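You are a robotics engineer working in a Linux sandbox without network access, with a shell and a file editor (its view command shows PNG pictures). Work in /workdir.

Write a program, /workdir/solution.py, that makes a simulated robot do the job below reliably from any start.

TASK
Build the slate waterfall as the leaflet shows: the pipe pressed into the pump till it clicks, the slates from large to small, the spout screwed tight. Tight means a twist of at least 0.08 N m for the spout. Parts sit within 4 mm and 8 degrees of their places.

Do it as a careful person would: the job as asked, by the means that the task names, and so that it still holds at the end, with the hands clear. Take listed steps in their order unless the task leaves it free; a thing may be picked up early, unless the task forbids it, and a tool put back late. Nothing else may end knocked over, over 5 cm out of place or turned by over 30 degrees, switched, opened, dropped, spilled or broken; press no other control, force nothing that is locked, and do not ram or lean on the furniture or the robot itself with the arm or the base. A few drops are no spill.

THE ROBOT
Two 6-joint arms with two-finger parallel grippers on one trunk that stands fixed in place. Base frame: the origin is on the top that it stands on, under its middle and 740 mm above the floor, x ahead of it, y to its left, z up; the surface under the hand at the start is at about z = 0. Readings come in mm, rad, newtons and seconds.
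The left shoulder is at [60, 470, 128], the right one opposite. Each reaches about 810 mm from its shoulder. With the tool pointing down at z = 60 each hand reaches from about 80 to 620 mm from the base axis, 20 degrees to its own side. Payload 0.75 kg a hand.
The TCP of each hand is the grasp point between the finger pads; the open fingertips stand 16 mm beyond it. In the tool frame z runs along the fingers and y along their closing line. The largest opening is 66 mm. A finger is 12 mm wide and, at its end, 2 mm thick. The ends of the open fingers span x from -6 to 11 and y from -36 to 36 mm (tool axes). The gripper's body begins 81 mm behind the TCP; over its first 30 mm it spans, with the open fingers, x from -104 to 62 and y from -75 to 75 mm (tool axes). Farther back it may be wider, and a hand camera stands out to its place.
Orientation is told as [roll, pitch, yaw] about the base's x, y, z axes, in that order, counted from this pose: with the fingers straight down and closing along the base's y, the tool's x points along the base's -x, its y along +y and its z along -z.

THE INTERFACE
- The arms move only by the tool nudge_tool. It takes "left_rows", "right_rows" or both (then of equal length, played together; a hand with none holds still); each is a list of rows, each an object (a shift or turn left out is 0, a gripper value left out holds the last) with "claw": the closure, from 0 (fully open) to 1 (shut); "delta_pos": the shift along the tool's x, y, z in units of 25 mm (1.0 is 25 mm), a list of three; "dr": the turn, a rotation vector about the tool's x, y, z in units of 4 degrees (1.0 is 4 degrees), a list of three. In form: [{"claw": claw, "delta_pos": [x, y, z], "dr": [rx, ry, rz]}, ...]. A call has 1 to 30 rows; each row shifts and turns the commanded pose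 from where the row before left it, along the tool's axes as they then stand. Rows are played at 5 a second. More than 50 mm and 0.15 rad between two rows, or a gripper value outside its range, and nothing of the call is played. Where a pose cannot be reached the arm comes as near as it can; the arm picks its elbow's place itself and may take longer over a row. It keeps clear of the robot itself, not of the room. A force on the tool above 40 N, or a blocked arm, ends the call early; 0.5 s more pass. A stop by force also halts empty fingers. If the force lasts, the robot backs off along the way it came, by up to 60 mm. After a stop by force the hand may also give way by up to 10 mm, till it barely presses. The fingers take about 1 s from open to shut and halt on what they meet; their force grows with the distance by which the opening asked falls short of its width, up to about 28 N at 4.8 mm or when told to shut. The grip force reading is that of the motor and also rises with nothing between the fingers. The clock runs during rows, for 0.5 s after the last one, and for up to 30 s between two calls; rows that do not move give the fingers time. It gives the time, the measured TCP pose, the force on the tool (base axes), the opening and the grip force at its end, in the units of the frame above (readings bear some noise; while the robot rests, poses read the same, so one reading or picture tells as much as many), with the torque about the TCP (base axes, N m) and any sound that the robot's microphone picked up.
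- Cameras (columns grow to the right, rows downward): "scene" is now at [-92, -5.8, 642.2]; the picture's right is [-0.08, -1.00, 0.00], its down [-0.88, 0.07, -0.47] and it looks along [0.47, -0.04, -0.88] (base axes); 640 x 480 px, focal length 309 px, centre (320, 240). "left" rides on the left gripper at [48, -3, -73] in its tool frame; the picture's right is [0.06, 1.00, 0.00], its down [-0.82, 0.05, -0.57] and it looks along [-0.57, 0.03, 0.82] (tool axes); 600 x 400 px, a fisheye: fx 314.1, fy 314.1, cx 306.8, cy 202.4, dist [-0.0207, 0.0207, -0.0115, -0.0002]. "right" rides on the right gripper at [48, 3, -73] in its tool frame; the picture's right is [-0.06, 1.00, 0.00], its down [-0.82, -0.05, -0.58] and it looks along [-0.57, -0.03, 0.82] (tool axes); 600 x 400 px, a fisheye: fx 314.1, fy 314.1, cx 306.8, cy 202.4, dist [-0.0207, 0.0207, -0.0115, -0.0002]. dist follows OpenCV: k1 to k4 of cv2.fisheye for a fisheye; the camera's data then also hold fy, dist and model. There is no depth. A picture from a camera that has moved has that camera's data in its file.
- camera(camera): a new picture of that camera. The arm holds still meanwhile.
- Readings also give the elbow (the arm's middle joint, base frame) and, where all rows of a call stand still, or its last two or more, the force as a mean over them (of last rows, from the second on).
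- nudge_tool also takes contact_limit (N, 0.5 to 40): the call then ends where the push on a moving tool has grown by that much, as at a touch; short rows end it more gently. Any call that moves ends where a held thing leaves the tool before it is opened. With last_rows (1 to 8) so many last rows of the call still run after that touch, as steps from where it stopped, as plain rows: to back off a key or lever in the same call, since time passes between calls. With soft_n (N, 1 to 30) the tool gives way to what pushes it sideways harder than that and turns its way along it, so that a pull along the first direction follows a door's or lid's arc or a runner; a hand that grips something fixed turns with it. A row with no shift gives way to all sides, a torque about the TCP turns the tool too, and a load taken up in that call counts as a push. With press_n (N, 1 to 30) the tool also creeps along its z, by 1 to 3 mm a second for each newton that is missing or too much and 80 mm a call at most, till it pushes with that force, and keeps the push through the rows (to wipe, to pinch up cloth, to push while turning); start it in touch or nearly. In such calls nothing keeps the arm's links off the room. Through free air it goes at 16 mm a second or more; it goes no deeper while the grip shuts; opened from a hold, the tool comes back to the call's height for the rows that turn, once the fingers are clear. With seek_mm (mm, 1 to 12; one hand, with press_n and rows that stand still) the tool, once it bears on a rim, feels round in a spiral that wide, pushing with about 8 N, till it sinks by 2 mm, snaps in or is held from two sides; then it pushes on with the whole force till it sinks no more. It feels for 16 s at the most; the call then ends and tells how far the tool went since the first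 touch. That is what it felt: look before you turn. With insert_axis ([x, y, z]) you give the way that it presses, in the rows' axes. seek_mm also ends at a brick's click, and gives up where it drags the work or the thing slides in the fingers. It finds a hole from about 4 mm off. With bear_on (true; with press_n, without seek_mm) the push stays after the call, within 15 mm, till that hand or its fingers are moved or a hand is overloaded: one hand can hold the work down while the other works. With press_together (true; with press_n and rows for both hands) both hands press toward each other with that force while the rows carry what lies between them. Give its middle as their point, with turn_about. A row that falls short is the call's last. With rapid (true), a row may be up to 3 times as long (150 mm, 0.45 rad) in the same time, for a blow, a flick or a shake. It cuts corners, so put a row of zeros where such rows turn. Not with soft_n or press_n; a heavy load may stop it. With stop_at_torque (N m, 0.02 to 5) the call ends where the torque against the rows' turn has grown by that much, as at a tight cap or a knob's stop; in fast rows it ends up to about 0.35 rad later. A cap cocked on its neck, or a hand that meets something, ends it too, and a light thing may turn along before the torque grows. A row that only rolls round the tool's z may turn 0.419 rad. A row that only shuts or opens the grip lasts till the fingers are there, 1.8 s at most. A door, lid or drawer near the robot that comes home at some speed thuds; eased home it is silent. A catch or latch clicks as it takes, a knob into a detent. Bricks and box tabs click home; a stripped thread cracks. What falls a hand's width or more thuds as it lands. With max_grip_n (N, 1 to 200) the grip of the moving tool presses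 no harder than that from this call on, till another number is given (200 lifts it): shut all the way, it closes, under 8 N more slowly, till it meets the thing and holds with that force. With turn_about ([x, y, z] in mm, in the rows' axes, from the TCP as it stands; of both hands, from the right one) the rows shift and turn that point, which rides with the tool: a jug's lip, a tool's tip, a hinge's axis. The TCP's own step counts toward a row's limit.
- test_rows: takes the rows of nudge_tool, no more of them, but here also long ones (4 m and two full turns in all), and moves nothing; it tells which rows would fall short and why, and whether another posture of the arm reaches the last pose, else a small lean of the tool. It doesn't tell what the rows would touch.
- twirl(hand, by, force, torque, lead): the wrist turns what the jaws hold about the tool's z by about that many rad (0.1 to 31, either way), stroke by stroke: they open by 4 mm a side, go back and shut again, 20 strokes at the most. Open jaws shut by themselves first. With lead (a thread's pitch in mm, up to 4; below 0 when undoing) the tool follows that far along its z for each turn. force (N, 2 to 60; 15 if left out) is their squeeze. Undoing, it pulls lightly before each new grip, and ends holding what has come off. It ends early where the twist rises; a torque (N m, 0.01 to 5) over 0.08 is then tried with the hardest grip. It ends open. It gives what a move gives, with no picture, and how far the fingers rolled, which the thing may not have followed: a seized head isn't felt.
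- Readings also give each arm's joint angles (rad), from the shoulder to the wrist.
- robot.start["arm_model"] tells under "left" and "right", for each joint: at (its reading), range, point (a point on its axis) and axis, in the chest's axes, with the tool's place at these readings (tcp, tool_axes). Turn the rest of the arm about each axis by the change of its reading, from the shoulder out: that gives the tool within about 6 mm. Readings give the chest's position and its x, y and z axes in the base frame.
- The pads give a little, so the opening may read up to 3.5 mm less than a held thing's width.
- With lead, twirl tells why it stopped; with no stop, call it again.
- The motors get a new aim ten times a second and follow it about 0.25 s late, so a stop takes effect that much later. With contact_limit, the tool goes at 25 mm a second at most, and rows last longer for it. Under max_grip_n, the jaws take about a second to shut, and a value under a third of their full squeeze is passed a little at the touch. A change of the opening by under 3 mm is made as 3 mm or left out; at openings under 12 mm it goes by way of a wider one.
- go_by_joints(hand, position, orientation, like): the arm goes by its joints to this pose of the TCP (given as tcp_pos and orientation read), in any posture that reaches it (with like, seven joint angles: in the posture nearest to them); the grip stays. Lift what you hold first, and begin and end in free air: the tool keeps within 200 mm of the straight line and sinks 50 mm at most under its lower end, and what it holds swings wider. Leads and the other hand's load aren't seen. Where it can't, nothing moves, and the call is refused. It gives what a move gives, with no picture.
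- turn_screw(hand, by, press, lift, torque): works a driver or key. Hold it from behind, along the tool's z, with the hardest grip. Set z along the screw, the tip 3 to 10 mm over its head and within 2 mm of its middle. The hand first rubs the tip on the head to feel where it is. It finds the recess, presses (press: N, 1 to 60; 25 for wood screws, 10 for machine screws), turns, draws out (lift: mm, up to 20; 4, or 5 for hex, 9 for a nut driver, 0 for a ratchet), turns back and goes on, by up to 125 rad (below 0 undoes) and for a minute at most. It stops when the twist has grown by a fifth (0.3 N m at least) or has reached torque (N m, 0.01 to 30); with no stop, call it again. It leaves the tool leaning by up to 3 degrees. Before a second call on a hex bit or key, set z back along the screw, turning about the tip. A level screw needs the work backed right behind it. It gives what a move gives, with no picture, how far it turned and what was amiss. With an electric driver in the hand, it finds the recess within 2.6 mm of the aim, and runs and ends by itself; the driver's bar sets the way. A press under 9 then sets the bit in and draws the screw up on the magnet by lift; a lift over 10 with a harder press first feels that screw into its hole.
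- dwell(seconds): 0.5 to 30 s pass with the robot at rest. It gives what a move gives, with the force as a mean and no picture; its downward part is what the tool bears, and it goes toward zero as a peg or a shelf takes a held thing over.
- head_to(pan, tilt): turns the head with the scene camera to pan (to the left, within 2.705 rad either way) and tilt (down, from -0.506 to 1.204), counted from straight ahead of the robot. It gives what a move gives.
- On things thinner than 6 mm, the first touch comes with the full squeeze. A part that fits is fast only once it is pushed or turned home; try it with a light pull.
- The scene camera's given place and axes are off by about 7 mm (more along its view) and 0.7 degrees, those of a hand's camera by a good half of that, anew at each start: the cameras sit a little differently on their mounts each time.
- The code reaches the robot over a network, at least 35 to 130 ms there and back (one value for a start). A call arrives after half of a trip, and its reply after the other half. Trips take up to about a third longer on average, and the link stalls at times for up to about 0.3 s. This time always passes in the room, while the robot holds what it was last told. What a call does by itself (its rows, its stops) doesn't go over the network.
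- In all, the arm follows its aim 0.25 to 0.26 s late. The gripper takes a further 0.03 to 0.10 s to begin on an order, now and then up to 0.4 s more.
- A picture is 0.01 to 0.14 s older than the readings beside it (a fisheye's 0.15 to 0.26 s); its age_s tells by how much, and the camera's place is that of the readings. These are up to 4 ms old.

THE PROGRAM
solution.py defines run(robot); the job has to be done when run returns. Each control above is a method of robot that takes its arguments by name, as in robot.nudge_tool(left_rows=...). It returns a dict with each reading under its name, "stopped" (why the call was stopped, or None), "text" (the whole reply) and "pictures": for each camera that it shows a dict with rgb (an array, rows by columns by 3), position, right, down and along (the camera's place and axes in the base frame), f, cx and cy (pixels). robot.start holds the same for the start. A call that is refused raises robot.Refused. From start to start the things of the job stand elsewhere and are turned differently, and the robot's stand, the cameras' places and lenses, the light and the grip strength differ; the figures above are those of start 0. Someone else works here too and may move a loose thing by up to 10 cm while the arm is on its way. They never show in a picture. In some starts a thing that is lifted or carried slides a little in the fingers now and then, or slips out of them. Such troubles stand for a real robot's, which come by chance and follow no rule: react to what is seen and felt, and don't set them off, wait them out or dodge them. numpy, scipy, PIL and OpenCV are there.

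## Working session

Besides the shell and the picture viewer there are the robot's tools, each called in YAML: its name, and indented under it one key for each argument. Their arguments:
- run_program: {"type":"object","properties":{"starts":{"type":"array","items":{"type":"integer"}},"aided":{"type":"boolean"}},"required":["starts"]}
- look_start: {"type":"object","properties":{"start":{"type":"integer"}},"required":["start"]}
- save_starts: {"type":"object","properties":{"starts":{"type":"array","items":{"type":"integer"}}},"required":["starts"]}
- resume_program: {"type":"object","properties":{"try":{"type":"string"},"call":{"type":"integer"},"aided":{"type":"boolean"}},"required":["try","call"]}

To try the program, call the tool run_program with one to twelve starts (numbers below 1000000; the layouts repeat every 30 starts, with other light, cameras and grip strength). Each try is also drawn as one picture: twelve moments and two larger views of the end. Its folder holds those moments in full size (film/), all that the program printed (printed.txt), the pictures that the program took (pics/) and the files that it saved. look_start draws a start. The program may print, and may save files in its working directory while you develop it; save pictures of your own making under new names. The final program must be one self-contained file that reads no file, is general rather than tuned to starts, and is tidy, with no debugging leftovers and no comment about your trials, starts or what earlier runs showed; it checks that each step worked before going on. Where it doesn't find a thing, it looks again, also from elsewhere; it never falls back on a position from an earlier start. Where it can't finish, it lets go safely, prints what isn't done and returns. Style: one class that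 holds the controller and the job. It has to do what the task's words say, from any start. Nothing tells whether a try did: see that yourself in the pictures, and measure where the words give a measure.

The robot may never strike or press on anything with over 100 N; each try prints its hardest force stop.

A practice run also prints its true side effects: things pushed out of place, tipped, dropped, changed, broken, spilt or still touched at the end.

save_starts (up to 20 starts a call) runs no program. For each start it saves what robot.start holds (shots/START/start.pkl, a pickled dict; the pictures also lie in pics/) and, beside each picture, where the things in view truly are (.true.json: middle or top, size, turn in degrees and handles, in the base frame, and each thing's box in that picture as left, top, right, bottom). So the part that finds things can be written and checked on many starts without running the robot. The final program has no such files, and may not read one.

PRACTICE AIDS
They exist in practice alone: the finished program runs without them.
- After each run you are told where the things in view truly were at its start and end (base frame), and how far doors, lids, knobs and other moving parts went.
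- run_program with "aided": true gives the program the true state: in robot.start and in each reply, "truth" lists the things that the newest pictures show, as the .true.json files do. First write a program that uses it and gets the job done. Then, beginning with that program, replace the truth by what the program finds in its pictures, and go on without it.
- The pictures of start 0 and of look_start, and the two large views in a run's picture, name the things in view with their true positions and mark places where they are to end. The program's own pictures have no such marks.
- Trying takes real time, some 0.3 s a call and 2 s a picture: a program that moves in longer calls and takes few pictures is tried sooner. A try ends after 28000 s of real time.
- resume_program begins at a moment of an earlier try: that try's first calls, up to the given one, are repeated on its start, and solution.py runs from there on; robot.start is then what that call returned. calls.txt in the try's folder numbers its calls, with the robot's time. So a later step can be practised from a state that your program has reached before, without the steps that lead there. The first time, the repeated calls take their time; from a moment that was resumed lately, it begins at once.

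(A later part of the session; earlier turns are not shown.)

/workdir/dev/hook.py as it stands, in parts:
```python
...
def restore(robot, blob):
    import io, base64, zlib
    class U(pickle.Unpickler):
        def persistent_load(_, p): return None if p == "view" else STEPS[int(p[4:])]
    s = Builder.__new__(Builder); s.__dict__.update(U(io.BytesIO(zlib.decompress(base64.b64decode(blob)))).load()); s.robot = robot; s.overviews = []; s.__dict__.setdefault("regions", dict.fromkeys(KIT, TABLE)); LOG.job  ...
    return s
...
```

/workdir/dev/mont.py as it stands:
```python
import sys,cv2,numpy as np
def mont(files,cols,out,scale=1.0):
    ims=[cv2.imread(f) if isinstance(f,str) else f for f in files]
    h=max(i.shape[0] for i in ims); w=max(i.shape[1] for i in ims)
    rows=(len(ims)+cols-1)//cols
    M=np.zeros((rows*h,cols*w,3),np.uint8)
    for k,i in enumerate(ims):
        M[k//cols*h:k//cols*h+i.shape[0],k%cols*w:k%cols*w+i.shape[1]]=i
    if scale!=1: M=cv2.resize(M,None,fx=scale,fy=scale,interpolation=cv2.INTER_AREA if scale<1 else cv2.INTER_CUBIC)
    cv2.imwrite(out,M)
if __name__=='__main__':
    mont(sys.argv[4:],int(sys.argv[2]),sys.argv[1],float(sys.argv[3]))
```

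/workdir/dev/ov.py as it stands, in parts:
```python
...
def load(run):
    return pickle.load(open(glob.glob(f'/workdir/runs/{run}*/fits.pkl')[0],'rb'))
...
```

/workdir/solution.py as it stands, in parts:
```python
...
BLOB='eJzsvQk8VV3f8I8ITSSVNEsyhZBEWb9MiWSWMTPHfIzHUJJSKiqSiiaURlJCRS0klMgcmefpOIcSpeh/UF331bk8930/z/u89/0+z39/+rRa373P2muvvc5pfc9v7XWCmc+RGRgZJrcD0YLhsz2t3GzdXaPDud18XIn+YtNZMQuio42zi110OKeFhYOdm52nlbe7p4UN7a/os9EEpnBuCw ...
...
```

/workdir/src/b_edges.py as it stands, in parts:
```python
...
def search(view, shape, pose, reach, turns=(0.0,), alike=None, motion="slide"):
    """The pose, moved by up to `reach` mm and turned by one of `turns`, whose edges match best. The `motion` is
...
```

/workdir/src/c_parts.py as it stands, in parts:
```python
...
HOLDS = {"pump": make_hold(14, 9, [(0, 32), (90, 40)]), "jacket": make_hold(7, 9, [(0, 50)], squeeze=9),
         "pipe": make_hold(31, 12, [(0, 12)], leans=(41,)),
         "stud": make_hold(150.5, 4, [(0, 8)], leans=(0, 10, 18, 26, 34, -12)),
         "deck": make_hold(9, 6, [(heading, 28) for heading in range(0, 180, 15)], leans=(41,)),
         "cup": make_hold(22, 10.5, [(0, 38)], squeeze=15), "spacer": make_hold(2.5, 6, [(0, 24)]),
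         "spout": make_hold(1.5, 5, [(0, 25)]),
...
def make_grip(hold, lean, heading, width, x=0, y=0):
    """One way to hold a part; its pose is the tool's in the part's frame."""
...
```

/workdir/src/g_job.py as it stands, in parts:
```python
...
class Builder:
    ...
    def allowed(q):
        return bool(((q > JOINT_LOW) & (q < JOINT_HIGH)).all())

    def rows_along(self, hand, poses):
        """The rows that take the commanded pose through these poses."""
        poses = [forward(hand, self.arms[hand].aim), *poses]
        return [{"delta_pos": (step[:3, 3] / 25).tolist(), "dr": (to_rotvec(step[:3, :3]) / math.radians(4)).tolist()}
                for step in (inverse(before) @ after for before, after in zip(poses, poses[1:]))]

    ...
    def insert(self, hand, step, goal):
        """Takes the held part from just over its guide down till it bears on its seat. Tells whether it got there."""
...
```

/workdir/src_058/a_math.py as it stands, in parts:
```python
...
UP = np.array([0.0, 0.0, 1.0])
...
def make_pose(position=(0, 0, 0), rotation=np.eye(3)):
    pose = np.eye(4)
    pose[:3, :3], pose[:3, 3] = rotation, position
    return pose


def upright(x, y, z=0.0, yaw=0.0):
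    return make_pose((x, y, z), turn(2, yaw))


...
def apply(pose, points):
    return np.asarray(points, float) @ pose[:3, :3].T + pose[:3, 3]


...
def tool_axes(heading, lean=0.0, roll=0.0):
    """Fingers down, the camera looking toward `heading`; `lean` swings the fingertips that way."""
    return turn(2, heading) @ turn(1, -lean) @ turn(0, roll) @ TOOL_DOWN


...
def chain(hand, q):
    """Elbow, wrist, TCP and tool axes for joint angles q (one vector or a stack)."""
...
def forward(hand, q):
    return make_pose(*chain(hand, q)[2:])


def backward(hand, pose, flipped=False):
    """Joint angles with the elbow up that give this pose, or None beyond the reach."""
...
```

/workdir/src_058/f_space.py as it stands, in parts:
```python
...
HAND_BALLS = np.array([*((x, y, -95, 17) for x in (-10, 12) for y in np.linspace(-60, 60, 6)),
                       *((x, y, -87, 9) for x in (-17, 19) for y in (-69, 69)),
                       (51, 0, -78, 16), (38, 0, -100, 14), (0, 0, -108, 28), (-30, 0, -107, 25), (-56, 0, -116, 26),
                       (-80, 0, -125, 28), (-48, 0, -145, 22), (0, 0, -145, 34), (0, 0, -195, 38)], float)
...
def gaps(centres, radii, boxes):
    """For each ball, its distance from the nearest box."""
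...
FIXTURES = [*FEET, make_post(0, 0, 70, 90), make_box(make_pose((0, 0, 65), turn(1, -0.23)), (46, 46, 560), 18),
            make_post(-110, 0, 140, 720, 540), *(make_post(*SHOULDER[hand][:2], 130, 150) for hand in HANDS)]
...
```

```bash
cd /workdir; W=250 ./lg 060 'loose|confirm|pick|TROUBLE|install|relay|put_down|ASKEW|enter|REPLY|insert|foot|closely (fallen|tipped)' | cut -c1-230
```

```text
 624 loose [('deck', '(393.8 293.5 0.0 y89.0 t0.0)', '1.91'), ('large slate', '(434.7 -207.6 0.0 y149.2 t0.0)', '1.82'), ('largest slate', '(171.1 21.9 0.0 y28.1 t0.0)', '0.97'), ('spacer', '(333.3 -375.2 0.0 y0.0 t0.0)', '0.95'),
 638 install ======== pipe
 669 confirm -> True left fallen pipe (146.5 182.7 0.0 y-70.6 t0.0) 1.68 #24 true riser pipe [146.0, 179.0, 6.0] y-161
 669 pick fallen pipe left lean -38 w 12 cost 4.7 from (146.5 182.7 0.0 y-70.6 t0.0) to (374.4 33.4 27.2 y30.0 t0.0)
 678 closely fallen pipe joint #26 0.78 alone #27 0.94 ALONE moved [ 1.  -0.3 -0.1] [ 0.   0.  -0.2]
 692 pick -> width 10.6
 711 enter -> True after 5 steps: 45:0.1,0.1,-1.8|0 42:-0.6,0.0,-0.5|1 38:-0.3,-0.2,0.2|1 36:0.2,-0.3,2.2|2 33:0.2,0.7,-0.8|1
 713 insert -> True rel (0.7 -0.4 -0.8 y-0.0 t0.4)
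 750 REPLY nudge_tool None ['heard: snap']
 766 install ======== deck
 772 confirm -> True left deck (394.6 293.4 0.0 y88.9 t0.0) 1.97 #86 true basin deck [395.0, 289.0, 11.0] y-92
 772 pick deck left lean 41 w 28 cost 2.0 from (394.6 293.4 0.0 y-91.1 t0.0) to (374.8 33.5 46.0 y-179.4 t0.0)
 794 pick -> width 27.0
 808 enter -> True after 4 steps: 179:-0.9,-0.2,-0.8|-2 176:-0.0,-0.4,-0.0|1 172:-0.5,-0.0,-0.8|-1 170:-0.3,0.3,-0.9|0
 828 insert -> True rel (-1.1 0.6 -0.3 y-0.1 t0.5)
 843 install ======== cup
 855 confirm -> True left tipped cup (93.4 150.3 0.0 y-42.8 t0.0) 1.81 #143 true plant cup [93.0, 148.0, 20.0] y51
 894 confirm -> True right tipped cup (93.3 151.8 0.0 y-42.7 t0.0) 1.71 #192 true plant cup [93.0, 148.0, 20.0] y51
 894 pick tipped cup right lean -44 w 38 cost 3.3 from (93.3 151.8 0.0 y-42.7 t0.0) to (298.2 -13.9 33.0 y45.5 t0.0)
 905 closely tipped cup joint #194 0.37 alone #195 0.59 ALONE moved [ 1.6  1.2 -1. ] [ 0.   0.  -0.3]
 918 pick -> width 36.5
 936 enter -> True after 4 steps: 57:-1.0,0.7,-0.2|2 54:-1.5,0.8,0.1|2 50:0.4,-0.0,-0.5|1 48:0.7,-0.2,0.7|0
 940 insert -> True rel (1.3 0.4 6.2 y0.2 t0.4)
 955 install ======== cup
 963 confirm -> True right cup (192.6 -55.6 0.0 y0.0 t0.0) 2.01 #231 true plant cup [193.0, -61.0, 33.0] y66
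 993 confirm -> True left cup (194.1 -58.1 0.0 y0.0 t0.0) 1.85 #261 true plant cup [193.0, -61.0, 33.0] y66
 993 pick cup left lean 24 w 38 cost 3.5 from (194.1 -58.1 0.0 y-75.0 t0.0) to (452.2 78.1 33.0 y0.3 t0.0)
1014 pick -> width 36.9
1031 enter -> True after 4 steps: 57:-0.0,-0.7,-0.9|0 54:-0.3,0.0,-0.9|1 50:-0.9,0.4,0.1|2 48:-0.4,0.4,-0.5|1
1035 insert -> True rel (1.3 -0.7 7.9 y0.5 t0.4)
1050 install ======== largest slate
1055 confirm -> True left largest slate (167.6 37.6 0.0 y28.6 t0.0) 1.90 #298 true largest slate [167.0, 36.0, 5.0] y28
1055 pick largest slate left lean 38 w 56 cost 3.0 from (167.6 37.6 0.0 y28.6 t0.0) to (375.0 33.0 67.0 y0.6 t0.0)
1076 REPLY nudge_tool stopped in row 6 (left hand): the held thing left the tool; the commanded pose is now the measured one []
1076 TROUBLE in pick the left arm was stopped: stopped in row 6 (left hand): the held thing left the tool; the commanded pose is now the measured one
1088 install ======== largest slate
1091 confirm -> True left largest slate (166.3 37.9 0.0 y29.3 t0.0) 1.87 #304 true largest slate [165.0, 36.0, 5.0] y29
1091 pick largest slate left lean 38 w 56 cost 4.0 from (166.3 37.9 0.0 y29.3 t0.0) to (375.0 33.0 67.0 y0.6 t0.0)
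1113 pick -> width 55.5
1126 enter -> True after 4 steps: 179:-0.1,-0.7,-0.8|-1 176:-0.2,-0.6,0.4|-0 172:-0.8,-0.5,-1.3|-1 170:-0.7,-0.3,-2.0|1
1143 insert -> True rel (1.3 -0.3 0.2 y0.0 t0.6)
1156 install ======== spacer
1172 confirm -> True right spacer (333.9 -374.7 0.0 y0.0 t0.0) 1.90 #345 true spacer [333.0, -379.0, 7.0] y176
1183 pick spacer right lean 38 w 24 cost 3.5 from (333.9 -374.7 0.0 y90.0 t0.0) to (376.0 33.4 77.0 y45.6 t0.0)
1206 pick -> width 22.8
1220 enter -> True after 4 steps: 179:0.5,-0.0,0.5|2 176:-0.8,0.7,0.2|1 172:-0.6,0.8,-0.1|2 170:0.0,-0.3,1.0|0
1236 insert -> True rel (2.2 0.2 -0.2 y0.3 t0.8)
1250 install ======== large slate
1256 confirm -> True right large slate (434.9 -207.6 0.0 y149.0 t0.0) 1.85 #409 true large slate [434.0, -213.0, 5.0] y149
1256 pick large slate right lean 30 w 52 cost 1.5 from (434.9 -207.6 0.0 y149.0 t0.0) to (374.5 32.5 91.0 y60.1 t0.0)
1276 REPLY nudge_tool stopped in row 6 (right hand): the held thing left the tool; the commanded pose is now the measured one []
1276 TROUBLE in pick the right arm was stopped: stopped in row 6 (right hand): the held thing left the tool; the commanded pose is now the measured one
1288 install ======== large slate
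1291 confirm -> True right large slate (435.7 -208.8 0.0 y148.8 t0.0) 1.79 #417 true large slate [434.0, -213.0, 5.0] y149
1291 pick large slate right lean 38 w 52 cost 2.2 from (435.7 -208.8 0.0 y148.8 t0.0) to (374.5 32.5 91.0 y60.1 t0.0)
1314 pick -> width 51.7
1329 enter -> True after 4 steps: 179:-0.3,-0.4,-2.8|0 176:-0.2,-0.5,0.3|0 172:-0.2,0.2,0.2|1 170:-0.3,0.2,-3.0|-1
1342 insert -> True rel (1.9 -0.0 0.5 y0.1 t0.6)
1357 install ======== spacer
1363 confirm -> True right spacer (243.2 -376.7 0.0 y0.0 t0.0) 1.89 #456 true spacer [242.0, -381.0, 7.0] y150
1363 pick spacer right lean 30 w 24 cost 2.3 from (243.2 -376.7 0.0 y-75.0 t0.0) to (374.3 34.3 101.0 y60.2 t0.0)
1391 pick -> width 22.8
1411 enter -> True after 7 steps: 179:0.1,-1.7,-1.2|-4 176:-0.3,0.1,1.7|1 172:-0.1,0.1,1.4|1 178:0.0,-1.0,-2.4|-2 175:-0.4,0.3,0.5|1 171:0.1,0.6,-1.0|0 169:0.2,-0.3,-0.1|1
1422 insert -> True rel (0.9 0.4 0.2 y-0.0 t0.4)
1437 install ======== middle slate
1443 confirm -> True right middle slate (138.6 -145.8 0.0 y133.5 t0.0) 1.87 #492 true middle slate [138.0, -151.0, 5.0] y-47
1472 confirm -> True left middle slate (140.6 -149.0 0.0 y133.3 t0.0) 1.83 #520 true middle slate [138.0, -151.0, 5.0] y-47
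1472 pick middle slate left lean 30 w 48 cost 1.4 from (140.6 -149.0 0.0 y-46.7 t0.0) to (374.2 33.5 115.0 y-59.9 t0.0)
1492 pick -> width 47.5
1509 enter -> True after 5 steps: 179:0.1,0.4,-1.0|-2 176:-0.3,0.9,-0.5|1 172:0.2,-0.0,-0.1|2 170:0.3,-0.2,1.2|-0 167:-0.3,-0.3,-1.1|1
1518 insert -> True rel (1.9 0.4 -0.0 y0.1 t0.6)
1533 install ======== spacer
1548 confirm -> False right spacer (340.5 -402.0 0.0 y0.0 t0.0) 0.88 #555
1552 confirm -> True right spacer (435.1 -375.9 0.0 y0.0 t0.0) 1.82 #559 true spacer [435.0, -380.0, 7.0] y-167
1564 pick spacer right lean 30 w 24 cost 4.1 from (435.1 -375.9 0.0 y105.0 t0.0) to (375.8 34.3 125.0 y45.6 t0.0)
1587 pick -> width 22.8
1601 enter -> True after 4 steps: 179:-1.1,0.0,-0.3|-2 176:0.5,0.2,-2.5|1 172:-0.2,0.2,-0.7|1 170:-0.5,0.5,0.6|0
1609 insert -> True rel (2.5 -0.3 -0.1 y0.0 t0.9)
1626 install ======== small slate
1632 confirm -> True right small slate (323.9 -307.0 0.0 y168.9 t0.0) 1.85 #622 true small slate [324.0, -312.0, 5.0] y169
1632 pick small slate right lean 30 w 44 cost 2.0 from (323.9 -307.0 0.0 y168.9 t0.0) to (374.2 33.0 139.0 y20.1 t0.0)
1656 pick -> width 43.3
1674 enter -> True after 4 steps: 179:0.2,0.1,-0.8|1 176:0.3,-0.4,0.0|1 172:-0.1,-0.1,-0.3|1 170:0.2,-0.5,-2.0|1
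1679 insert -> True rel (0.9 0.8 -0.3 y-0.1 t0.4)
1695 install ======== spacer
1702 confirm -> False right spacer (247.7 -403.9 0.0 y0.0 t0.0) 0.87 #657
1706 confirm -> False right spacer (444.6 -403.4 0.0 y0.0 t0.0) 0.85 #658
1710 confirm -> False right spacer (538.5 -289.4 0.0 y0.0 t0.0) 0.82 #659
1720 confirm -> True right fallen spacer (239.8 -251.2 0.0 y45.0 t0.0) 1.79 #683 true spacer [239.0, -255.0, 12.0] y-45
1720 pick fallen spacer right lean -38 w 24 cost 3.2 from (239.8 -251.2 0.0 y45.0 t0.0) to (374.1 33.1 149.0 y30.1 t0.0)
1729 closely fallen spacer joint #685 0.87 alone #686 0.94  moved [ 0.1  0.1 -0. ] [0.  0.  0.2]
1742 pick -> width 22.4
1760 enter -> True after 4 steps: 179:-0.5,-0.1,-0.6|0 176:0.1,0.3,-0.6|1 172:0.0,-0.4,-0.5|2 170:1.0,-0.2,-0.0|3
1763 insert -> True rel (2.2 1.1 2.2 y0.5 t0.8)
1779 install ======== smallest slate
1786 confirm -> True right smallest slate (528.2 -456.2 0.0 y161.6 t0.0) 1.83 #718 true smallest slate [528.0, -460.0, 5.0] y-15
1786 pick smallest slate right lean 24 w 40 cost 2.1 from (528.2 -456.2 0.0 y-18.4 t0.0) to (373.9 33.3 163.0 y90.1 t0.0)
1807 pick -> width 39.1
1825 enter -> True after 8 steps: 179:-0.1,-0.2,-0.1|1 176:0.4,0.3,-0.8|4 172:0.9,-0.2,0.2|1 170:-0.1,0.4,2.5|2 177:-0.4,-1.1,-2.3|-3 174:-0.5,-0.1,-1.0|2 170:0.1,0.1,-0.4|3 168:-0.3,-0.6,0.1|2
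1827 insert -> True rel (0.9 -0.1 -1.1 y0.1 t0.5)
1840 install ======== spout
1852 confirm -> True right fallen spout (331.4 -180.2 0.0 y29.6 t0.0) 1.78 #779
1852 pick fallen spout right lean -44 w 25 cost 0.7 from (331.4 -180.2 0.0 y29.6 t0.0) to (374.2 32.4 180.0 y60.2 t0.0)
1861 closely fallen spout joint #780 0.79 alone #783 0.82  moved [ 0.3 -0.  -0.4] [ 0.   0.  -0.2]
1874 pick -> width 23.9
1901 enter -> True after 20 steps: 190:0.2,-0.4,-2.5|-4 187:0.1,0.1,-0.3|0 183:-0.3,1.2,2.2|3 190:1.0,-1.3,-2.8|-4 187:1.3,-0.3,0.4|0 183:0.6,0.2,1.5|4 190:-0.1,-0.1,-0.9|-1 187:-0.6,0.4,0.3|1 183:0.9,0.9,2.5|4 190:0.2,-0.1,-0.8|-
1903 insert -> True rel (1.6 0.2 8.8 y-0.0 t0.7)
```

```bash
cd /workdir; awk '$1>=690 && $1<=1060' runs/056_start200/log.txt | cut -c1-220 | grep -v "^ *[0-9]* \(measure\|fit\)"; cat dev/oracle.py | head -60
```

```text
 702 inspect -> left basin (266.4 -1.8 0.1 y91.4 t0.0) true waterfall basin [270.0, -2.0, 28.0] y-88
 709 confirm -> True left largest slate (102.9 -9.3 0.0 y73.1 t0.0) 1.83 #384 true largest slate [107.0, -10.0, 5.0] y73
 709 pick largest slate left lean 38 w 56 cost 5.3 from (102.9 -9.3 0.0 y-106.9 t0.0) to (266.7 -0.7 67.0 y-88.2 t0.0)
 716 closely largest slate joint #386 0.96 alone #388 0.93  moved [-0.   0.5 -0.8] [ 0.  0. -0.]
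 722 REPLY nudge_tool None ["left hand out of reach, approached as far as the arm can: row 1 (row 1: the arm would meet the robot's body; short by 6.0 mm and 0.0 rad)"]
 722 TROUBLE in pick the left arm was stopped: too near to the robot
 722 recover 
 722 steps 48:-0.7,0.3,-1.7|1 38:0.1,0.3,-1.0|2 30:0.1,1.1,-0.8|3 23:1.3,0.5,-0.7|3 17:1.8,0.5,0.4|2
 729 install ======== largest slate
 748 confirm -> True right largest slate (102.6 -8.5 -0.8 y74.7 t0.0) 1.89 #390 true largest slate [107.0, -10.0, 5.0] y73
 766 confirm -> True left largest slate (102.8 -9.8 -0.8 y73.2 t0.0) 1.79 #392 true largest slate [107.0, -10.0, 5.0] y73
 766 pick largest slate left lean 38 w 56 cost 6.0 from (102.8 -9.8 -0.8 y-106.8 t0.0) to (266.6 -2.0 67.0 y-88.6 t0.0)
 774 closely largest slate joint #394 0.95 alone #396 0.93  moved [ 0.   0.5 -0.6] [ 0.   0.  -0.3]
 780 REPLY nudge_tool None ["left hand out of reach, approached as far as the arm can: row 1 (row 1: the arm would meet the robot's body; short by 10.0 mm and 0.017 rad)"]
 780 TROUBLE in pick the left arm was stopped: too near to the robot
 780 recover 
 780 steps 47:0.0,1.4,-1.5|2 37:0.7,1.2,-0.5|3 29:0.4,0.6,-1.7|2 22:0.6,1.0,-0.7|2 16:0.7,0.1,-0.2|2
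 787 install ======== largest slate
 806 confirm -> True right largest slate (101.8 -8.1 -1.3 y73.0 t0.0) 1.88 #398 true largest slate [107.0, -10.0, 5.0] y73
 824 confirm -> True left largest slate (103.1 -10.2 -1.3 y73.1 t0.0) 1.84 #400 true largest slate [107.0, -10.0, 5.0] y73
 824 pick largest slate left lean 38 w 56 cost 7.0 from (103.1 -10.2 -1.3 y-106.9 t0.0) to (266.6 -2.0 67.0 y-88.6 t0.0)
 832 closely largest slate joint #401 0.96 alone #403 0.94  moved [ 0.1  0.9 -0.2] [ 0.   0.  -0.4]
 838 REPLY nudge_tool None ["left hand out of reach, approached as far as the arm can: row 1 (row 1: the arm would meet the robot's body; short by 6.0 mm and 0.0 rad)"]
 838 TROUBLE in pick the left arm was stopped: too near to the robot
 838 recover 
 838 steps 47:-0.1,-0.8,-2.1|3 37:0.2,0.7,-1.1|2 29:0.0,1.3,-1.0|2 22:0.9,1.1,-1.2|2 16:0.6,0.6,1.3|2
 846 install ======== largest slate
 864 confirm -> True right largest slate (101.7 -8.1 -1.5 y72.8 t0.0) 1.91 #406 true largest slate [107.0, -10.0, 5.0] y73
 864 plan_relay -> left lean 18 w 56 cost 6.8 from (101.7 -8.1 -1.5 y-107.2 t0.0) to (75.0 200.0 0.0 y-90.0 t0.0)
 893 confirm -> True left largest slate (103.1 -10.2 -1.5 y73.3 t0.0) 1.83 #408 true largest slate [107.0, -10.0, 5.0] y73
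 893 pick largest slate left lean 38 w 56 cost 7.9 from (103.1 -10.2 -1.5 y-106.7 t0.0) to (266.6 -2.0 67.0 y-88.6 t0.0)
 900 closely largest slate joint #410 0.93 alone #411 0.91  moved [0.3 0.8 0.3] [ 0.   0.  -0.5]
 906 REPLY nudge_tool None ["left hand out of reach, approached as far as the arm can: row 1 (row 1: the arm would meet the robot's body; short by 4.0 mm and 0.0 rad)"]
 906 TROUBLE in pick the left arm was stopped: too near to the robot
 906 recover 
 906 steps 48:0.5,0.9,-1.8|2 38:0.4,0.7,-0.4|2 30:-1.1,0.6,-1.3|2 23:-0.1,1.0,-0.1|2 17:0.4,0.1,0.8|2
 914 install ======== largest slate
 932 confirm -> True right largest slate (101.4 -8.2 -1.2 y72.8 t0.0) 1.88 #414 true largest slate [107.0, -10.0, 5.0] y73
 932 plan_relay -> left lean 18 w 56 cost 7.2 from (101.4 -8.2 -1.2 y-107.2 t0.0) to (75.0 200.0 0.0 y-90.0 t0.0)
 956 confirm -> True left largest slate (103.1 -10.0 -1.2 y73.2 t0.0) 1.80 #416 true largest slate [107.0, -10.0, 5.0] y73
 956 pick largest slate left lean 38 w 56 cost 8.9 from (103.1 -10.0 -1.2 y-106.8 t0.0) to (266.6 -2.0 67.0 y-88.6 t0.0)
 965 closely largest slate joint #418 0.93 alone #420 0.92  moved [0.1 0.6 0.1] [ 0.   0.  -0.3]
 972 REPLY nudge_tool None ["left hand out of reach, approached as far as the arm can: row 1 (row 1: the arm would meet the robot's body; short by 5.0 mm and 0.0 rad)"]
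 972 TROUBLE in pick the left arm was stopped: too near to the robot
 972 recover 
 972 steps 48:-0.2,1.6,-1.3|3 38:0.3,1.3,-1.1|2 30:0.3,1.5,-1.4|2 23:-0.7,0.6,-1.5|3 17:1.6,0.1,0.7|2 12:1.0,1.8,-0.1|2
 979 install ======== largest slate
 998 confirm -> True right largest slate (102.4 -8.0 -1.2 y74.2 t0.0) 1.83 #422 true largest slate [107.0, -10.0, 5.0] y73
 998 plan_relay -> right lean -24 w 56 cost 7.4 from (102.4 -8.0 -1.2 y74.2 t0.0) to (75.0 -275.0 0.0 y135.0 t0.0)
 998 pick largest slate right lean -24 w 56 cost 7.4 from (102.4 -8.0 -1.2 y74.2 t0.0) to (75.0 -275.0 0.0 y135.0 t0.0)
1010 closely largest slate joint #423 0.87 alone #425 0.86  moved [-0.4 -0.4  0.6] [0. 0. 0.]
1017 steps 47:0.0,0.2,-0.7|1 37:-0.1,0.1,-0.7|2 29:0.5,0.6,0.8|2 22:0.9,0.4,0.2|1 16:-0.1,0.7,0.1|1 11:-0.3,0.4,0.6|1 7:-0.2,-0.2,-0.1|5
1023 check_hold -> #427 sup 0.84 moved [ 0.4 -0.1  0.6] [-1.8  0.8 -1.3] at (102.2 -7.3 100.1 y73.0 t2.1) w55.5
1023 pick -> width 55.5
1023 put_down (75.0 -275.0 0.0 y135.0 t0.0)
1030 check_hold -> #428 sup 0.80 moved [-0. -0. -0.] [-0.  0.  0.] at (74.4 -276.5 100.0 y135.0 t0.2) w55.5
1037 lower -> CONTACT 20:-0.2,0.6,-0.4|1 12:-0.6,0.2,-1.0|-0 6:0.2,-0.4,-1.2|-0 2:-0.4,0.3,-0.4|1 -1:-0.4,0.2,1.8|8 -4:-0.3,0.2,4.6|23
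1046 confirm -> True right largest slate (75.5 -275.0 0.0 y135.5 t0.0) 1.81 #433 true largest slate [79.0, -276.0, 5.0] y135
1057 inspect -> right basin (266.3 -0.5 0.1 y91.8 t0.0) true waterfall basin [270.0, -2.0, 28.0] y-88
1057 pick largest slate right lean 38 w 56 cost 3.5 from (75.5 -275.0 0.0 y-44.5 t0.0) to (266.6 -2.0 67.0 y91.4 t0.0)
from lib import *
X=np.array([(7,3,8),(19,19,-20),(28,31,-73),(14,79,-89),(60,7,-87),(-104,28,-108)],float); R=[108,115,106,96,47,182]
def guard(hand,pose,op):
    F=np.vstack([np.linspace(X[0],X[1],3),np.linspace(X[1],X[2],4)[1:]]); F=np.vstack([F,F*(-1,1,1)])+(0,op/2,0); B=np.vstack([F,X[3:]]); c=apply(pose,np.vstack([B,B*(1,-1,1)]))-SHOULDER[hand]*(1,1,0)
    x,y,z=c[:,0],np.abs(c[:,1]),c[:,2]; flat=np.max([x-R[0],y-R[0],x*math.cos(R[1]/100)+y*math.sin(R[1]/100)-R[2]],0)
    return min(np.maximum(flat,z-R[3]).min(),np.maximum(np.hypot(x,y)-R[4],z-R[5]).min())
```

```bash
cd /workdir; cat > dev/exp15.py <<'EOF'
import re
def _run(robot):
    s = restore(robot, BLOB); hand = "left"; arm = s.arms[hand]
    def probe(poses):
        q0 = backward(hand, poses[0])
        if q0 is None or not s.allowed(q0): return None
        P = [forward(hand, q) for q in np.linspace(arm.aim, q0, 7)[1:-1]] + poses
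        rows = [dict(r, claw=1.0) for r in s.rows_along(hand, P)]
        try: t = robot.test_rows(left_rows=rows)["text"]
        except robot.Refused as e: return str(e)[:40]
        m = re.search(r"row (\d+): the arm would meet", t)
        if not m: return "-" if "short" not in t else "?"
        return int(m.group(1)) - 6
    for az in (-30, 0, 22, 45, 68, 90, 120):
        a = math.radians(az); d = np.array([math.cos(a), math.sin(a), 0]); out = []
        for z in (10, 25, 40, 55, 70, 90, 120, 180, 260):
            R = np.arange(126, 26, -4.0)
            ax = tool_axes(a + math.pi, math.radians(50 if az > 10 else 25))
            k = probe([make_pose(r * d + z * UP - 16 * ax[:, 2], ax) for r in R])
            out.append("%d:%s" % (z, R[k] if isinstance(k, int) and k >= 0 else k))
        print(az, *out)
    for az in (45, 90):
        a = math.radians(az); d = np.array([math.cos(a), math.sin(a), 0]); out = []
        for r in (50, 60, 70, 80, 90):
            Z = np.arange(125, 0, -5.0); ax = tool_axes(a + math.pi, math.radians(45))
            k = probe([make_pose(r * d + z * UP - 16 * ax[:, 2], ax) for z in Z])
            out.append("r%d:%s" % (r, Z[k] if isinstance(k, int) and k >= 0 else k))
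        print("down", az, *out)
EOF
./mkexp runs/058_start199/ck_laid_177.pkl exp15.py
```

```text
runs/058_start199/ck_laid_177.pkl
```

resume_program:
  try: "058_start199"
  call: 375
  aided: true

```text
start 199: the program ran to its end; ended at 594 s after 67 calls; force stops 0; side effects: none; picture: runs/061_start199/film.png
truly, at the start (base frame, mm): waterfall basin middle [374.0, 29.0, 28.0], turned -180.0 degrees; cordless pump middle [438.0, -109.0, 17.0], turned 130.0 degrees; filter jacket middle [146.0, 256.0, 13.0], turned 100.0 degrees; basin deck middle [395.0, 289.0, 11.0], turned -92.0 degrees; largest slate middle [167.0, 36.0, 5.0], turned 28.0 degrees; spacer middle [435.0, -380.0, 7.0], turned -167.0 degrees; large slate middle [434.0, -213.0, 5.0], turned 149.0 degrees; spacer middle [242.0, -381.0, 7.0], turned 150.0 degrees; middle slate middle [138.0, -151.0, 5.0], turned -47.0 degrees; spacer middle [333.0, -379.0, 7.0], turned 176.0 degrees; small slate middle [324.0, -312.0, 5.0], turned 169.0 degrees; spacer middle [534.0, -273.0, 7.0], turned -161.0 degrees; smallest slate middle [528.0, -460.0, 5.0], turned -15.0 degrees; plant cup middle [193.0, -61.0, 33.0], turned 66.0 degrees; plant cup middle [345.0, -441.0, 33.0], turned 67.0 degrees; riser pipe middle [273.0, 376.0, 84.0], turned -80.0 degrees
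truly, at the end (base frame, mm): waterfall basin middle [374.0, 29.0, 28.0], turned -180.0 degrees; cordless pump middle [373.0, 29.0, 23.0], turned 180.0 degrees; filter jacket middle [374.0, 28.0, 25.0], turned 180.0 degrees; basin deck middle [395.0, 289.0, 11.0], turned -92.0 degrees; largest slate middle [167.0, 36.0, 5.0], turned 28.0 degrees; spacer middle [435.0, -380.0, 7.0], turned -167.0 degrees; large slate middle [434.0, -213.0, 5.0], turned 149.0 degrees; spacer middle [242.0, -381.0, 7.0], turned 150.0 degrees; middle slate middle [138.0, -151.0, 5.0], turned -47.0 degrees; spacer middle [333.0, -379.0, 7.0], turned 176.0 degrees; small slate middle [324.0, -312.0, 5.0], turned 169.0 degrees; spacer middle [239.0, -255.0, 12.0], turned -45.0 degrees; smallest slate middle [528.0, -460.0, 5.0], turned -15.0 degrees; plant cup middle [193.0, -61.0, 33.0], turned 66.0 degrees; plant cup middle [93.0, 148.0, 20.0], turned 51.0 degrees; riser pipe middle [146.0, 179.0, 6.0], turned -161.0 degrees
-30 10:46.0 25:42.0 40:42.0 55:None 70:None 90:None 120:None 180:None 260:None
0 10:42.0 25:38.0 40:42.0 55:- 70:- 90:- 120:- 180:- 260:-
22 10:30.0 25:42.0 40:42.0 55:34.0 70:- 90:- 120:- 180:- 260:-
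45 10:30.0 25:42.0 40:42.0 55:34.0 70:- 90:- 120:- 180:- 260:-
68 10:30.0 25:42.0 40:42.0 55:34.0 70:- 90:- 120:- 180:- 260:-
90 10:30.0 25:42.0 40:42.0 55:34.0 70:- 90:- 120:- 180:- 260:-
120 10:30.0 25:38.0 40:42.0 55:34.0 70:- 90:- 120:- 180:30.0 260:42.0
down 45 r50:- r60:- r70:- r80:- r90:-
down 90 r50:- r60:- r70:- r80:- r90:-
rec 0 tests 67 END t=0 cpu=0 pics=0
```

```bash
cd /workdir; python3 - <<'EOF'
import sys; sys.path.insert(0,'dev')
from lib import *
S=pickle.load(open('runs/056_start200/steps.pkl','rb'))
for r in S:
    if 716<r['t']<723 or 968<r['t']<973: print(round(r['t']),r['aim'],forward('left',r['aim'])[:3,3],chain('left',r['aim'])[:2])
EOF
cat > dev/exp15.py <<'EOF'
import re
def _run(robot):
    s = restore(robot, BLOB); hand = "left"; arm = s.arms[hand]
    def probe(poses, claw):
        q0 = backward(hand, poses[0])
        if q0 is None or not s.allowed(q0): return None
        P = [forward(hand, q) for q in np.linspace(arm.aim, q0, 7)[1:-1]] + poses
        rows = [dict(r, claw=claw) for r in s.rows_along(hand, P)]
        try: t = robot.test_rows(left_rows=rows)["text"]
        except robot.Refused as e: return str(e)[:40]
        m = re.search(r"row (\d+): the arm would meet", t)
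        if not m: return "-" if "short" not in t else "?"
        return int(m.group(1)) - 6
    g = make_grip(HOLDS["largest slate"], 38, 0, 56)
    for claw in (0, 0.5):
      for y in (-40, -9, 20):
        out = []
        for x in (70, 80, 90, 100, 110, 120):
            Z = np.arange(60, -10, -3.0)
            k = probe([upright(x, y, z, math.radians(-107)) @ g.pose for z in Z], claw)
            out.append("x%d:%s" % (x, Z[k] if isinstance(k, int) and k >= 0 else k))
        print(claw, y, *out)
EOF
./mkexp runs/058_start199/ck_laid_177.pkl exp15.py
```

```text
718 [-1.37  0.27  1.98 -0.76  0.43  1.16] [99.83 -7.37 54.8 ] (array([ 87.39, 336.73, 401.91]), array([134.63, 106.92, 214.94]))
718 [-1.36  0.29  1.99 -0.82  0.41  1.22] [104.91  -6.89  45.31] (array([ 90.09, 331.69, 399.12]), array([138.76, 108.01, 205.22]))
719 [-1.36  0.3   2.   -0.86  0.39  1.27] [104.91  -6.62  37.38] (array([ 91.16, 327.27, 396.7 ]), array([138.95, 108.39, 197.17]))
720 [-1.36  0.32  2.   -0.91  0.38  1.32] [104.95  -6.61  30.33] (array([ 92.2 , 323.08, 394.31]), array([139.23, 108.48, 190.02]))
721 [-1.37  0.33  2.   -0.94  0.37  1.36] [99.6  -9.41 26.54] (array([ 91.18, 319.15, 392.22]), array([135.2 , 106.16, 185.58]))
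968 [-1.37  0.32  1.98 -0.9   0.38  1.32] [100.36 -13.5   34.52] (array([ 90.65, 321.48, 393.6 ]), array([135.71, 103.2 , 192.79]))
969 [-1.36  0.34  2.   -0.94  0.37  1.36] [104.89  -8.53  24.71] (array([ 93.16, 318.49, 391.6 ]), array([139.5 , 106.77, 184.16]))
970 [-1.37  0.35  1.99 -0.97  0.36  1.39] [100.07 -12.84  22.87] (array([ 92.14, 314.88, 389.62]), array([135.94, 103.47, 181.32]))
runs/058_start199/ck_laid_177.pkl
```

resume_program:
  try: "058_start199"
  call: 375
  aided: true

```text
start 199: the program ran to its end; ended at 592 s after 36 calls; force stops 0; side effects: none; picture: runs/062_start199/film.png
truly, at the start (base frame, mm): waterfall basin middle [374.0, 29.0, 28.0], turned -180.0 degrees; cordless pump middle [438.0, -109.0, 17.0], turned 130.0 degrees; filter jacket middle [146.0, 256.0, 13.0], turned 100.0 degrees; basin deck middle [395.0, 289.0, 11.0], turned -92.0 degrees; largest slate middle [167.0, 36.0, 5.0], turned 28.0 degrees; spacer middle [435.0, -380.0, 7.0], turned -167.0 degrees; large slate middle [434.0, -213.0, 5.0], turned 149.0 degrees; spacer middle [242.0, -381.0, 7.0], turned 150.0 degrees; middle slate middle [138.0, -151.0, 5.0], turned -47.0 degrees; spacer middle [333.0, -379.0, 7.0], turned 176.0 degrees; small slate middle [324.0, -312.0, 5.0], turned 169.0 degrees; spacer middle [534.0, -273.0, 7.0], turned -161.0 degrees; smallest slate middle [528.0, -460.0, 5.0], turned -15.0 degrees; plant cup middle [193.0, -61.0, 33.0], turned 66.0 degrees; plant cup middle [345.0, -441.0, 33.0], turned 67.0 degrees; riser pipe middle [273.0, 376.0, 84.0], turned -80.0 degrees
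truly, at the end (base frame, mm): waterfall basin middle [374.0, 29.0, 28.0], turned -180.0 degrees; cordless pump middle [373.0, 29.0, 23.0], turned 180.0 degrees; filter jacket middle [374.0, 28.0, 25.0], turned 180.0 degrees; basin deck middle [395.0, 289.0, 11.0], turned -92.0 degrees; largest slate middle [167.0, 36.0, 5.0], turned 28.0 degrees; spacer middle [435.0, -380.0, 7.0], turned -167.0 degrees; large slate middle [434.0, -213.0, 5.0], turned 149.0 degrees; spacer middle [242.0, -381.0, 7.0], turned 150.0 degrees; middle slate middle [138.0, -151.0, 5.0], turned -47.0 degrees; spacer middle [333.0, -379.0, 7.0], turned 176.0 degrees; small slate middle [324.0, -312.0, 5.0], turned 169.0 degrees; spacer middle [239.0, -255.0, 12.0], turned -45.0 degrees; smallest slate middle [528.0, -460.0, 5.0], turned -15.0 degrees; plant cup middle [193.0, -61.0, 33.0], turned 66.0 degrees; plant cup middle [93.0, 148.0, 20.0], turned 51.0 degrees; riser pipe middle [146.0, 179.0, 6.0], turned -161.0 degrees
0 -40 x70:60.0 x80:42.0 x90:27.0 x100:-3.0 x110:- x120:-
0 -9 x70:60.0 x80:45.0 x90:33.0 x100:0.0 x110:- x120:-
0 20 x70:45.0 x80:39.0 x90:- x100:- x110:- x120:-
0.5 -40 x70:60.0 x80:42.0 x90:27.0 x100:-3.0 x110:- x120:-
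0.5 -9 x70:60.0 x80:45.0 x90:33.0 x100:0.0 x110:- x120:-
0.5 20 x70:45.0 x80:39.0 x90:- x100:- x110:- x120:-
rec 0 tests 36 END t=0 cpu=0 pics=0
```

```bash
cd /workdir; cat > dev/exp15.py <<'EOF'
import re
def _run(robot):
    s = restore(robot, BLOB); hand = "left"; arm = s.arms[hand]
    def probe(poses, claw=1.0):
        q0 = backward(hand, poses[0])
        if q0 is None or not s.allowed(q0): return None
        P = [forward(hand, q) for q in np.linspace(arm.aim, q0, 7)[1:-1]] + poses
        rows = [dict(r, claw=claw) for r in s.rows_along(hand, P)]
        try: t = robot.test_rows(left_rows=rows)["text"]
        except robot.Refused as e: return str(e)[:40]
        m = re.search(r"row (\d+): the arm would meet", t)
        if not m: return "-" if "short" not in t else "?"
        return int(m.group(1)) - 6
    # the rail's end comes along -x
    for y in (-40, 0, 40, 70, 100, 130, 160, 200):
        out = []
        for z in (50, 70, 90, 110, 130, 160, 200, 260):
            X = np.arange(96, -25, -5.0); ax = tool_axes(math.radians(-90), math.radians(30))
            k = probe([make_pose((x, y, z) - ax @ (0, -79, -95), ax) for x in X])
            out.append("z%d:%s" % (z, X[k] if isinstance(k, int) and k >= 0 else k))
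        print("rail y", y, *out)
    # the rail's end comes along -y
    for x in (-30, 0, 30, 60):
        out = []
        for z in (50, 70, 90, 110, 130, 160, 200):
            Y = np.arange(150, 29, -5.0); ax = tool_axes(math.radians(180), math.radians(5))
            k = probe([make_pose((x, y, z) - ax @ (0, 79, -95), ax) for y in Y])
            out.append("z%d:%s" % (z, Y[k] if isinstance(k, int) and k >= 0 else k))
        print("rail x", x, *out)
EOF
./mkexp runs/058_start199/ck_laid_177.pkl exp15.py
```

```text
runs/058_start199/ck_laid_177.pkl
```

resume_program:
  try: "058_start199"
  call: 375
  aided: true

```text
start 199: the program ran to its end; ended at 596 s after 89 calls; force stops 0; side effects: none; picture: runs/063_start199/film.png
truly, at the start (base frame, mm): waterfall basin middle [374.0, 29.0, 28.0], turned -180.0 degrees; cordless pump middle [438.0, -109.0, 17.0], turned 130.0 degrees; filter jacket middle [146.0, 256.0, 13.0], turned 100.0 degrees; basin deck middle [395.0, 289.0, 11.0], turned -92.0 degrees; largest slate middle [167.0, 36.0, 5.0], turned 28.0 degrees; spacer middle [435.0, -380.0, 7.0], turned -167.0 degrees; large slate middle [434.0, -213.0, 5.0], turned 149.0 degrees; spacer middle [242.0, -381.0, 7.0], turned 150.0 degrees; middle slate middle [138.0, -151.0, 5.0], turned -47.0 degrees; spacer middle [333.0, -379.0, 7.0], turned 176.0 degrees; small slate middle [324.0, -312.0, 5.0], turned 169.0 degrees; spacer middle [534.0, -273.0, 7.0], turned -161.0 degrees; smallest slate middle [528.0, -460.0, 5.0], turned -15.0 degrees; plant cup middle [193.0, -61.0, 33.0], turned 66.0 degrees; plant cup middle [345.0, -441.0, 33.0], turned 67.0 degrees; riser pipe middle [273.0, 376.0, 84.0], turned -80.0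 degrees
truly, at the end (base frame, mm): waterfall basin middle [374.0, 29.0, 28.0], turned -180.0 degrees; cordless pump middle [373.0, 29.0, 23.0], turned 180.0 degrees; filter jacket middle [374.0, 28.0, 25.0], turned 180.0 degrees; basin deck middle [395.0, 289.0, 11.0], turned -92.0 degrees; largest slate middle [167.0, 36.0, 5.0], turned 28.0 degrees; spacer middle [435.0, -380.0, 7.0], turned -167.0 degrees; large slate middle [434.0, -213.0, 5.0], turned 149.0 degrees; spacer middle [242.0, -381.0, 7.0], turned 150.0 degrees; middle slate middle [138.0, -151.0, 5.0], turned -47.0 degrees; spacer middle [333.0, -379.0, 7.0], turned 176.0 degrees; small slate middle [324.0, -312.0, 5.0], turned 169.0 degrees; spacer middle [239.0, -255.0, 12.0], turned -45.0 degrees; smallest slate middle [528.0, -460.0, 5.0], turned -15.0 degrees; plant cup middle [193.0, -61.0, 33.0], turned 66.0 degrees; plant cup middle [93.0, 148.0, 20.0], turned 51.0 degrees; riser pipe middle [146.0, 179.0, 6.0], turned -161.0 degrees
rail y -40 z50:41.0 z70:31.0 z90:16.0 z110:1.0 z130:- z160:- z200:- z260:-
rail y 0 z50:46.0 z70:46.0 z90:31.0 z110:26.0 z130:11.0 z160:-4.0 z200:-14.0 z260:-
rail y 40 z50:46.0 z70:31.0 z90:26.0 z110:21.0 z130:16.0 z160:1.0 z200:-24.0 z260:-
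rail y 70 z50:21.0 z70:26.0 z90:21.0 z110:16.0 z130:6.0 z160:-9.0 z200:-24.0 z260:-
rail y 100 z50:None z70:-14.0 z90:-9.0 z110:-9.0 z130:-14.0 z160:- z200:- z260:-
rail y 130 z50:None z70:- z90:- z110:- z130:- z160:- z200:- z260:-
rail y 160 z50:None z70:- z90:- z110:- z130:- z160:- z200:- z260:-
rail y 200 z50:- z70:- z90:- z110:- z130:- z160:- z200:- z260:-
rail x -30 z50:40.0 z70:40.0 z90:30.0 z110:- z130:- z160:- z200:-
rail x 0 z50:45.0 z70:45.0 z90:30.0 z110:- z130:- z160:- z200:-
rail x 30 z50:45.0 z70:40.0 z90:30.0 z110:- z130:- z160:- z200:-
rail x 60 z50:- z70:- z90:- z110:- z130:- z160:- z200:-
rec 0 tests 89 END t=0 cpu=0 pics=0
```

```bash
cd /workdir; python3 - <<'EOF'
s=open('dev/exp15.py').read(); s=s[:s.index("    # the rail's end comes along -x")]
s+='''    for z in (-70, -45, 0):
        out = []
        for h in range(0, 360, 15):
            for az in (60, 30, 90, 0):
                a = math.radians(az); d = np.array([math.cos(a), math.sin(a), 0]); ax = tool_axes(a + math.radians(h))
                R = np.arange(165, 45, -5.0); P = [make_pose(r * d + z * UP, ax) for r in R]
                q = backward(hand, P[0])
                if q is not None and s.allowed(q): break
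            k = probe(P)
            mine = [r for r, p in zip(R, P) if gaps(apply(p, HAND_BALLS[:, :3]), HAND_BALLS[:, 3], FIXTURES).min() < 0]
            out.append("%d:%s/%s" % (h, int(R[k]) if isinstance(k, int) and k >= 0 else k, int(mine[0]) if mine else "-"))
        print(z, *out)
'''
open('dev/exp15.py','w').write(s)
EOF
./mkexp runs/058_start199/ck_laid_177.pkl exp15.py
```

```text
runs/058_start199/ck_laid_177.pkl
```

resume_program:
  try: "058_start199"
  call: 375
  aided: true

```text
start 199: the program ran to its end; ended at 595 s after 72 calls; force stops 0; side effects: none; picture: runs/064_start199/film.png
truly, at the start (base frame, mm): waterfall basin middle [374.0, 29.0, 28.0], turned -180.0 degrees; cordless pump middle [438.0, -109.0, 17.0], turned 130.0 degrees; filter jacket middle [146.0, 256.0, 13.0], turned 100.0 degrees; basin deck middle [395.0, 289.0, 11.0], turned -92.0 degrees; largest slate middle [167.0, 36.0, 5.0], turned 28.0 degrees; spacer middle [435.0, -380.0, 7.0], turned -167.0 degrees; large slate middle [434.0, -213.0, 5.0], turned 149.0 degrees; spacer middle [242.0, -381.0, 7.0], turned 150.0 degrees; middle slate middle [138.0, -151.0, 5.0], turned -47.0 degrees; spacer middle [333.0, -379.0, 7.0], turned 176.0 degrees; small slate middle [324.0, -312.0, 5.0], turned 169.0 degrees; spacer middle [534.0, -273.0, 7.0], turned -161.0 degrees; smallest slate middle [528.0, -460.0, 5.0], turned -15.0 degrees; plant cup middle [193.0, -61.0, 33.0], turned 66.0 degrees; plant cup middle [345.0, -441.0, 33.0], turned 67.0 degrees; riser pipe middle [273.0, 376.0, 84.0], turned -80.0 degrees
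truly, at the end (base frame, mm): waterfall basin middle [374.0, 29.0, 28.0], turned -180.0 degrees; cordless pump middle [373.0, 29.0, 23.0], turned 180.0 degrees; filter jacket middle [374.0, 28.0, 25.0], turned 180.0 degrees; basin deck middle [395.0, 289.0, 11.0], turned -92.0 degrees; largest slate middle [167.0, 36.0, 5.0], turned 28.0 degrees; spacer middle [435.0, -380.0, 7.0], turned -167.0 degrees; large slate middle [434.0, -213.0, 5.0], turned 149.0 degrees; spacer middle [242.0, -381.0, 7.0], turned 150.0 degrees; middle slate middle [138.0, -151.0, 5.0], turned -47.0 degrees; spacer middle [333.0, -379.0, 7.0], turned 176.0 degrees; small slate middle [324.0, -312.0, 5.0], turned 169.0 degrees; spacer middle [239.0, -255.0, 12.0], turned -45.0 degrees; smallest slate middle [528.0, -460.0, 5.0], turned -15.0 degrees; plant cup middle [193.0, -61.0, 33.0], turned 66.0 degrees; plant cup middle [93.0, 148.0, 20.0], turned 51.0 degrees; riser pipe middle [146.0, 179.0, 6.0], turned -161.0 degrees
-70 0:80/120 15:80/120 30:85/100 45:95/115 60:115/120 75:125/135 90:125/135 105:125/135 120:120/130 135:105/110 150:140/125 165:160/140 180:165/155 195:160/155 210:140/135 225:105/105 240:120/120 255:125/135 270:125/135 285:125/135 300:115/135 315:100/115 330:85/100 345:80/110
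-45 0:110/120 15:110/120 30:95/100 45:95/105 60:115/120 75:125/130 90:125/130 105:125/130 120:120/130 135:100/105 150:110/115 165:140/135 180:145/140 195:140/135 210:110/115 225:100/100 240:120/115 255:125/130 270:125/130 285:125/130 300:115/130 315:95/105 330:105/100 345:110/115
0 0:90/100 15:90/95 30:90/85 45:105/85 60:115/105 75:110/115 90:105/110 105:110/115 120:110/105 135:100/85 150:100/105 165:125/120 180:130/125 195:130/110 210:90/75 225:100/85 240:110/105 255:110/115 270:105/110 285:110/115 300:115/105 315:105/85 330:90/85 345:90/95
rec 0 tests 72 END t=0 cpu=1 pics=0
```

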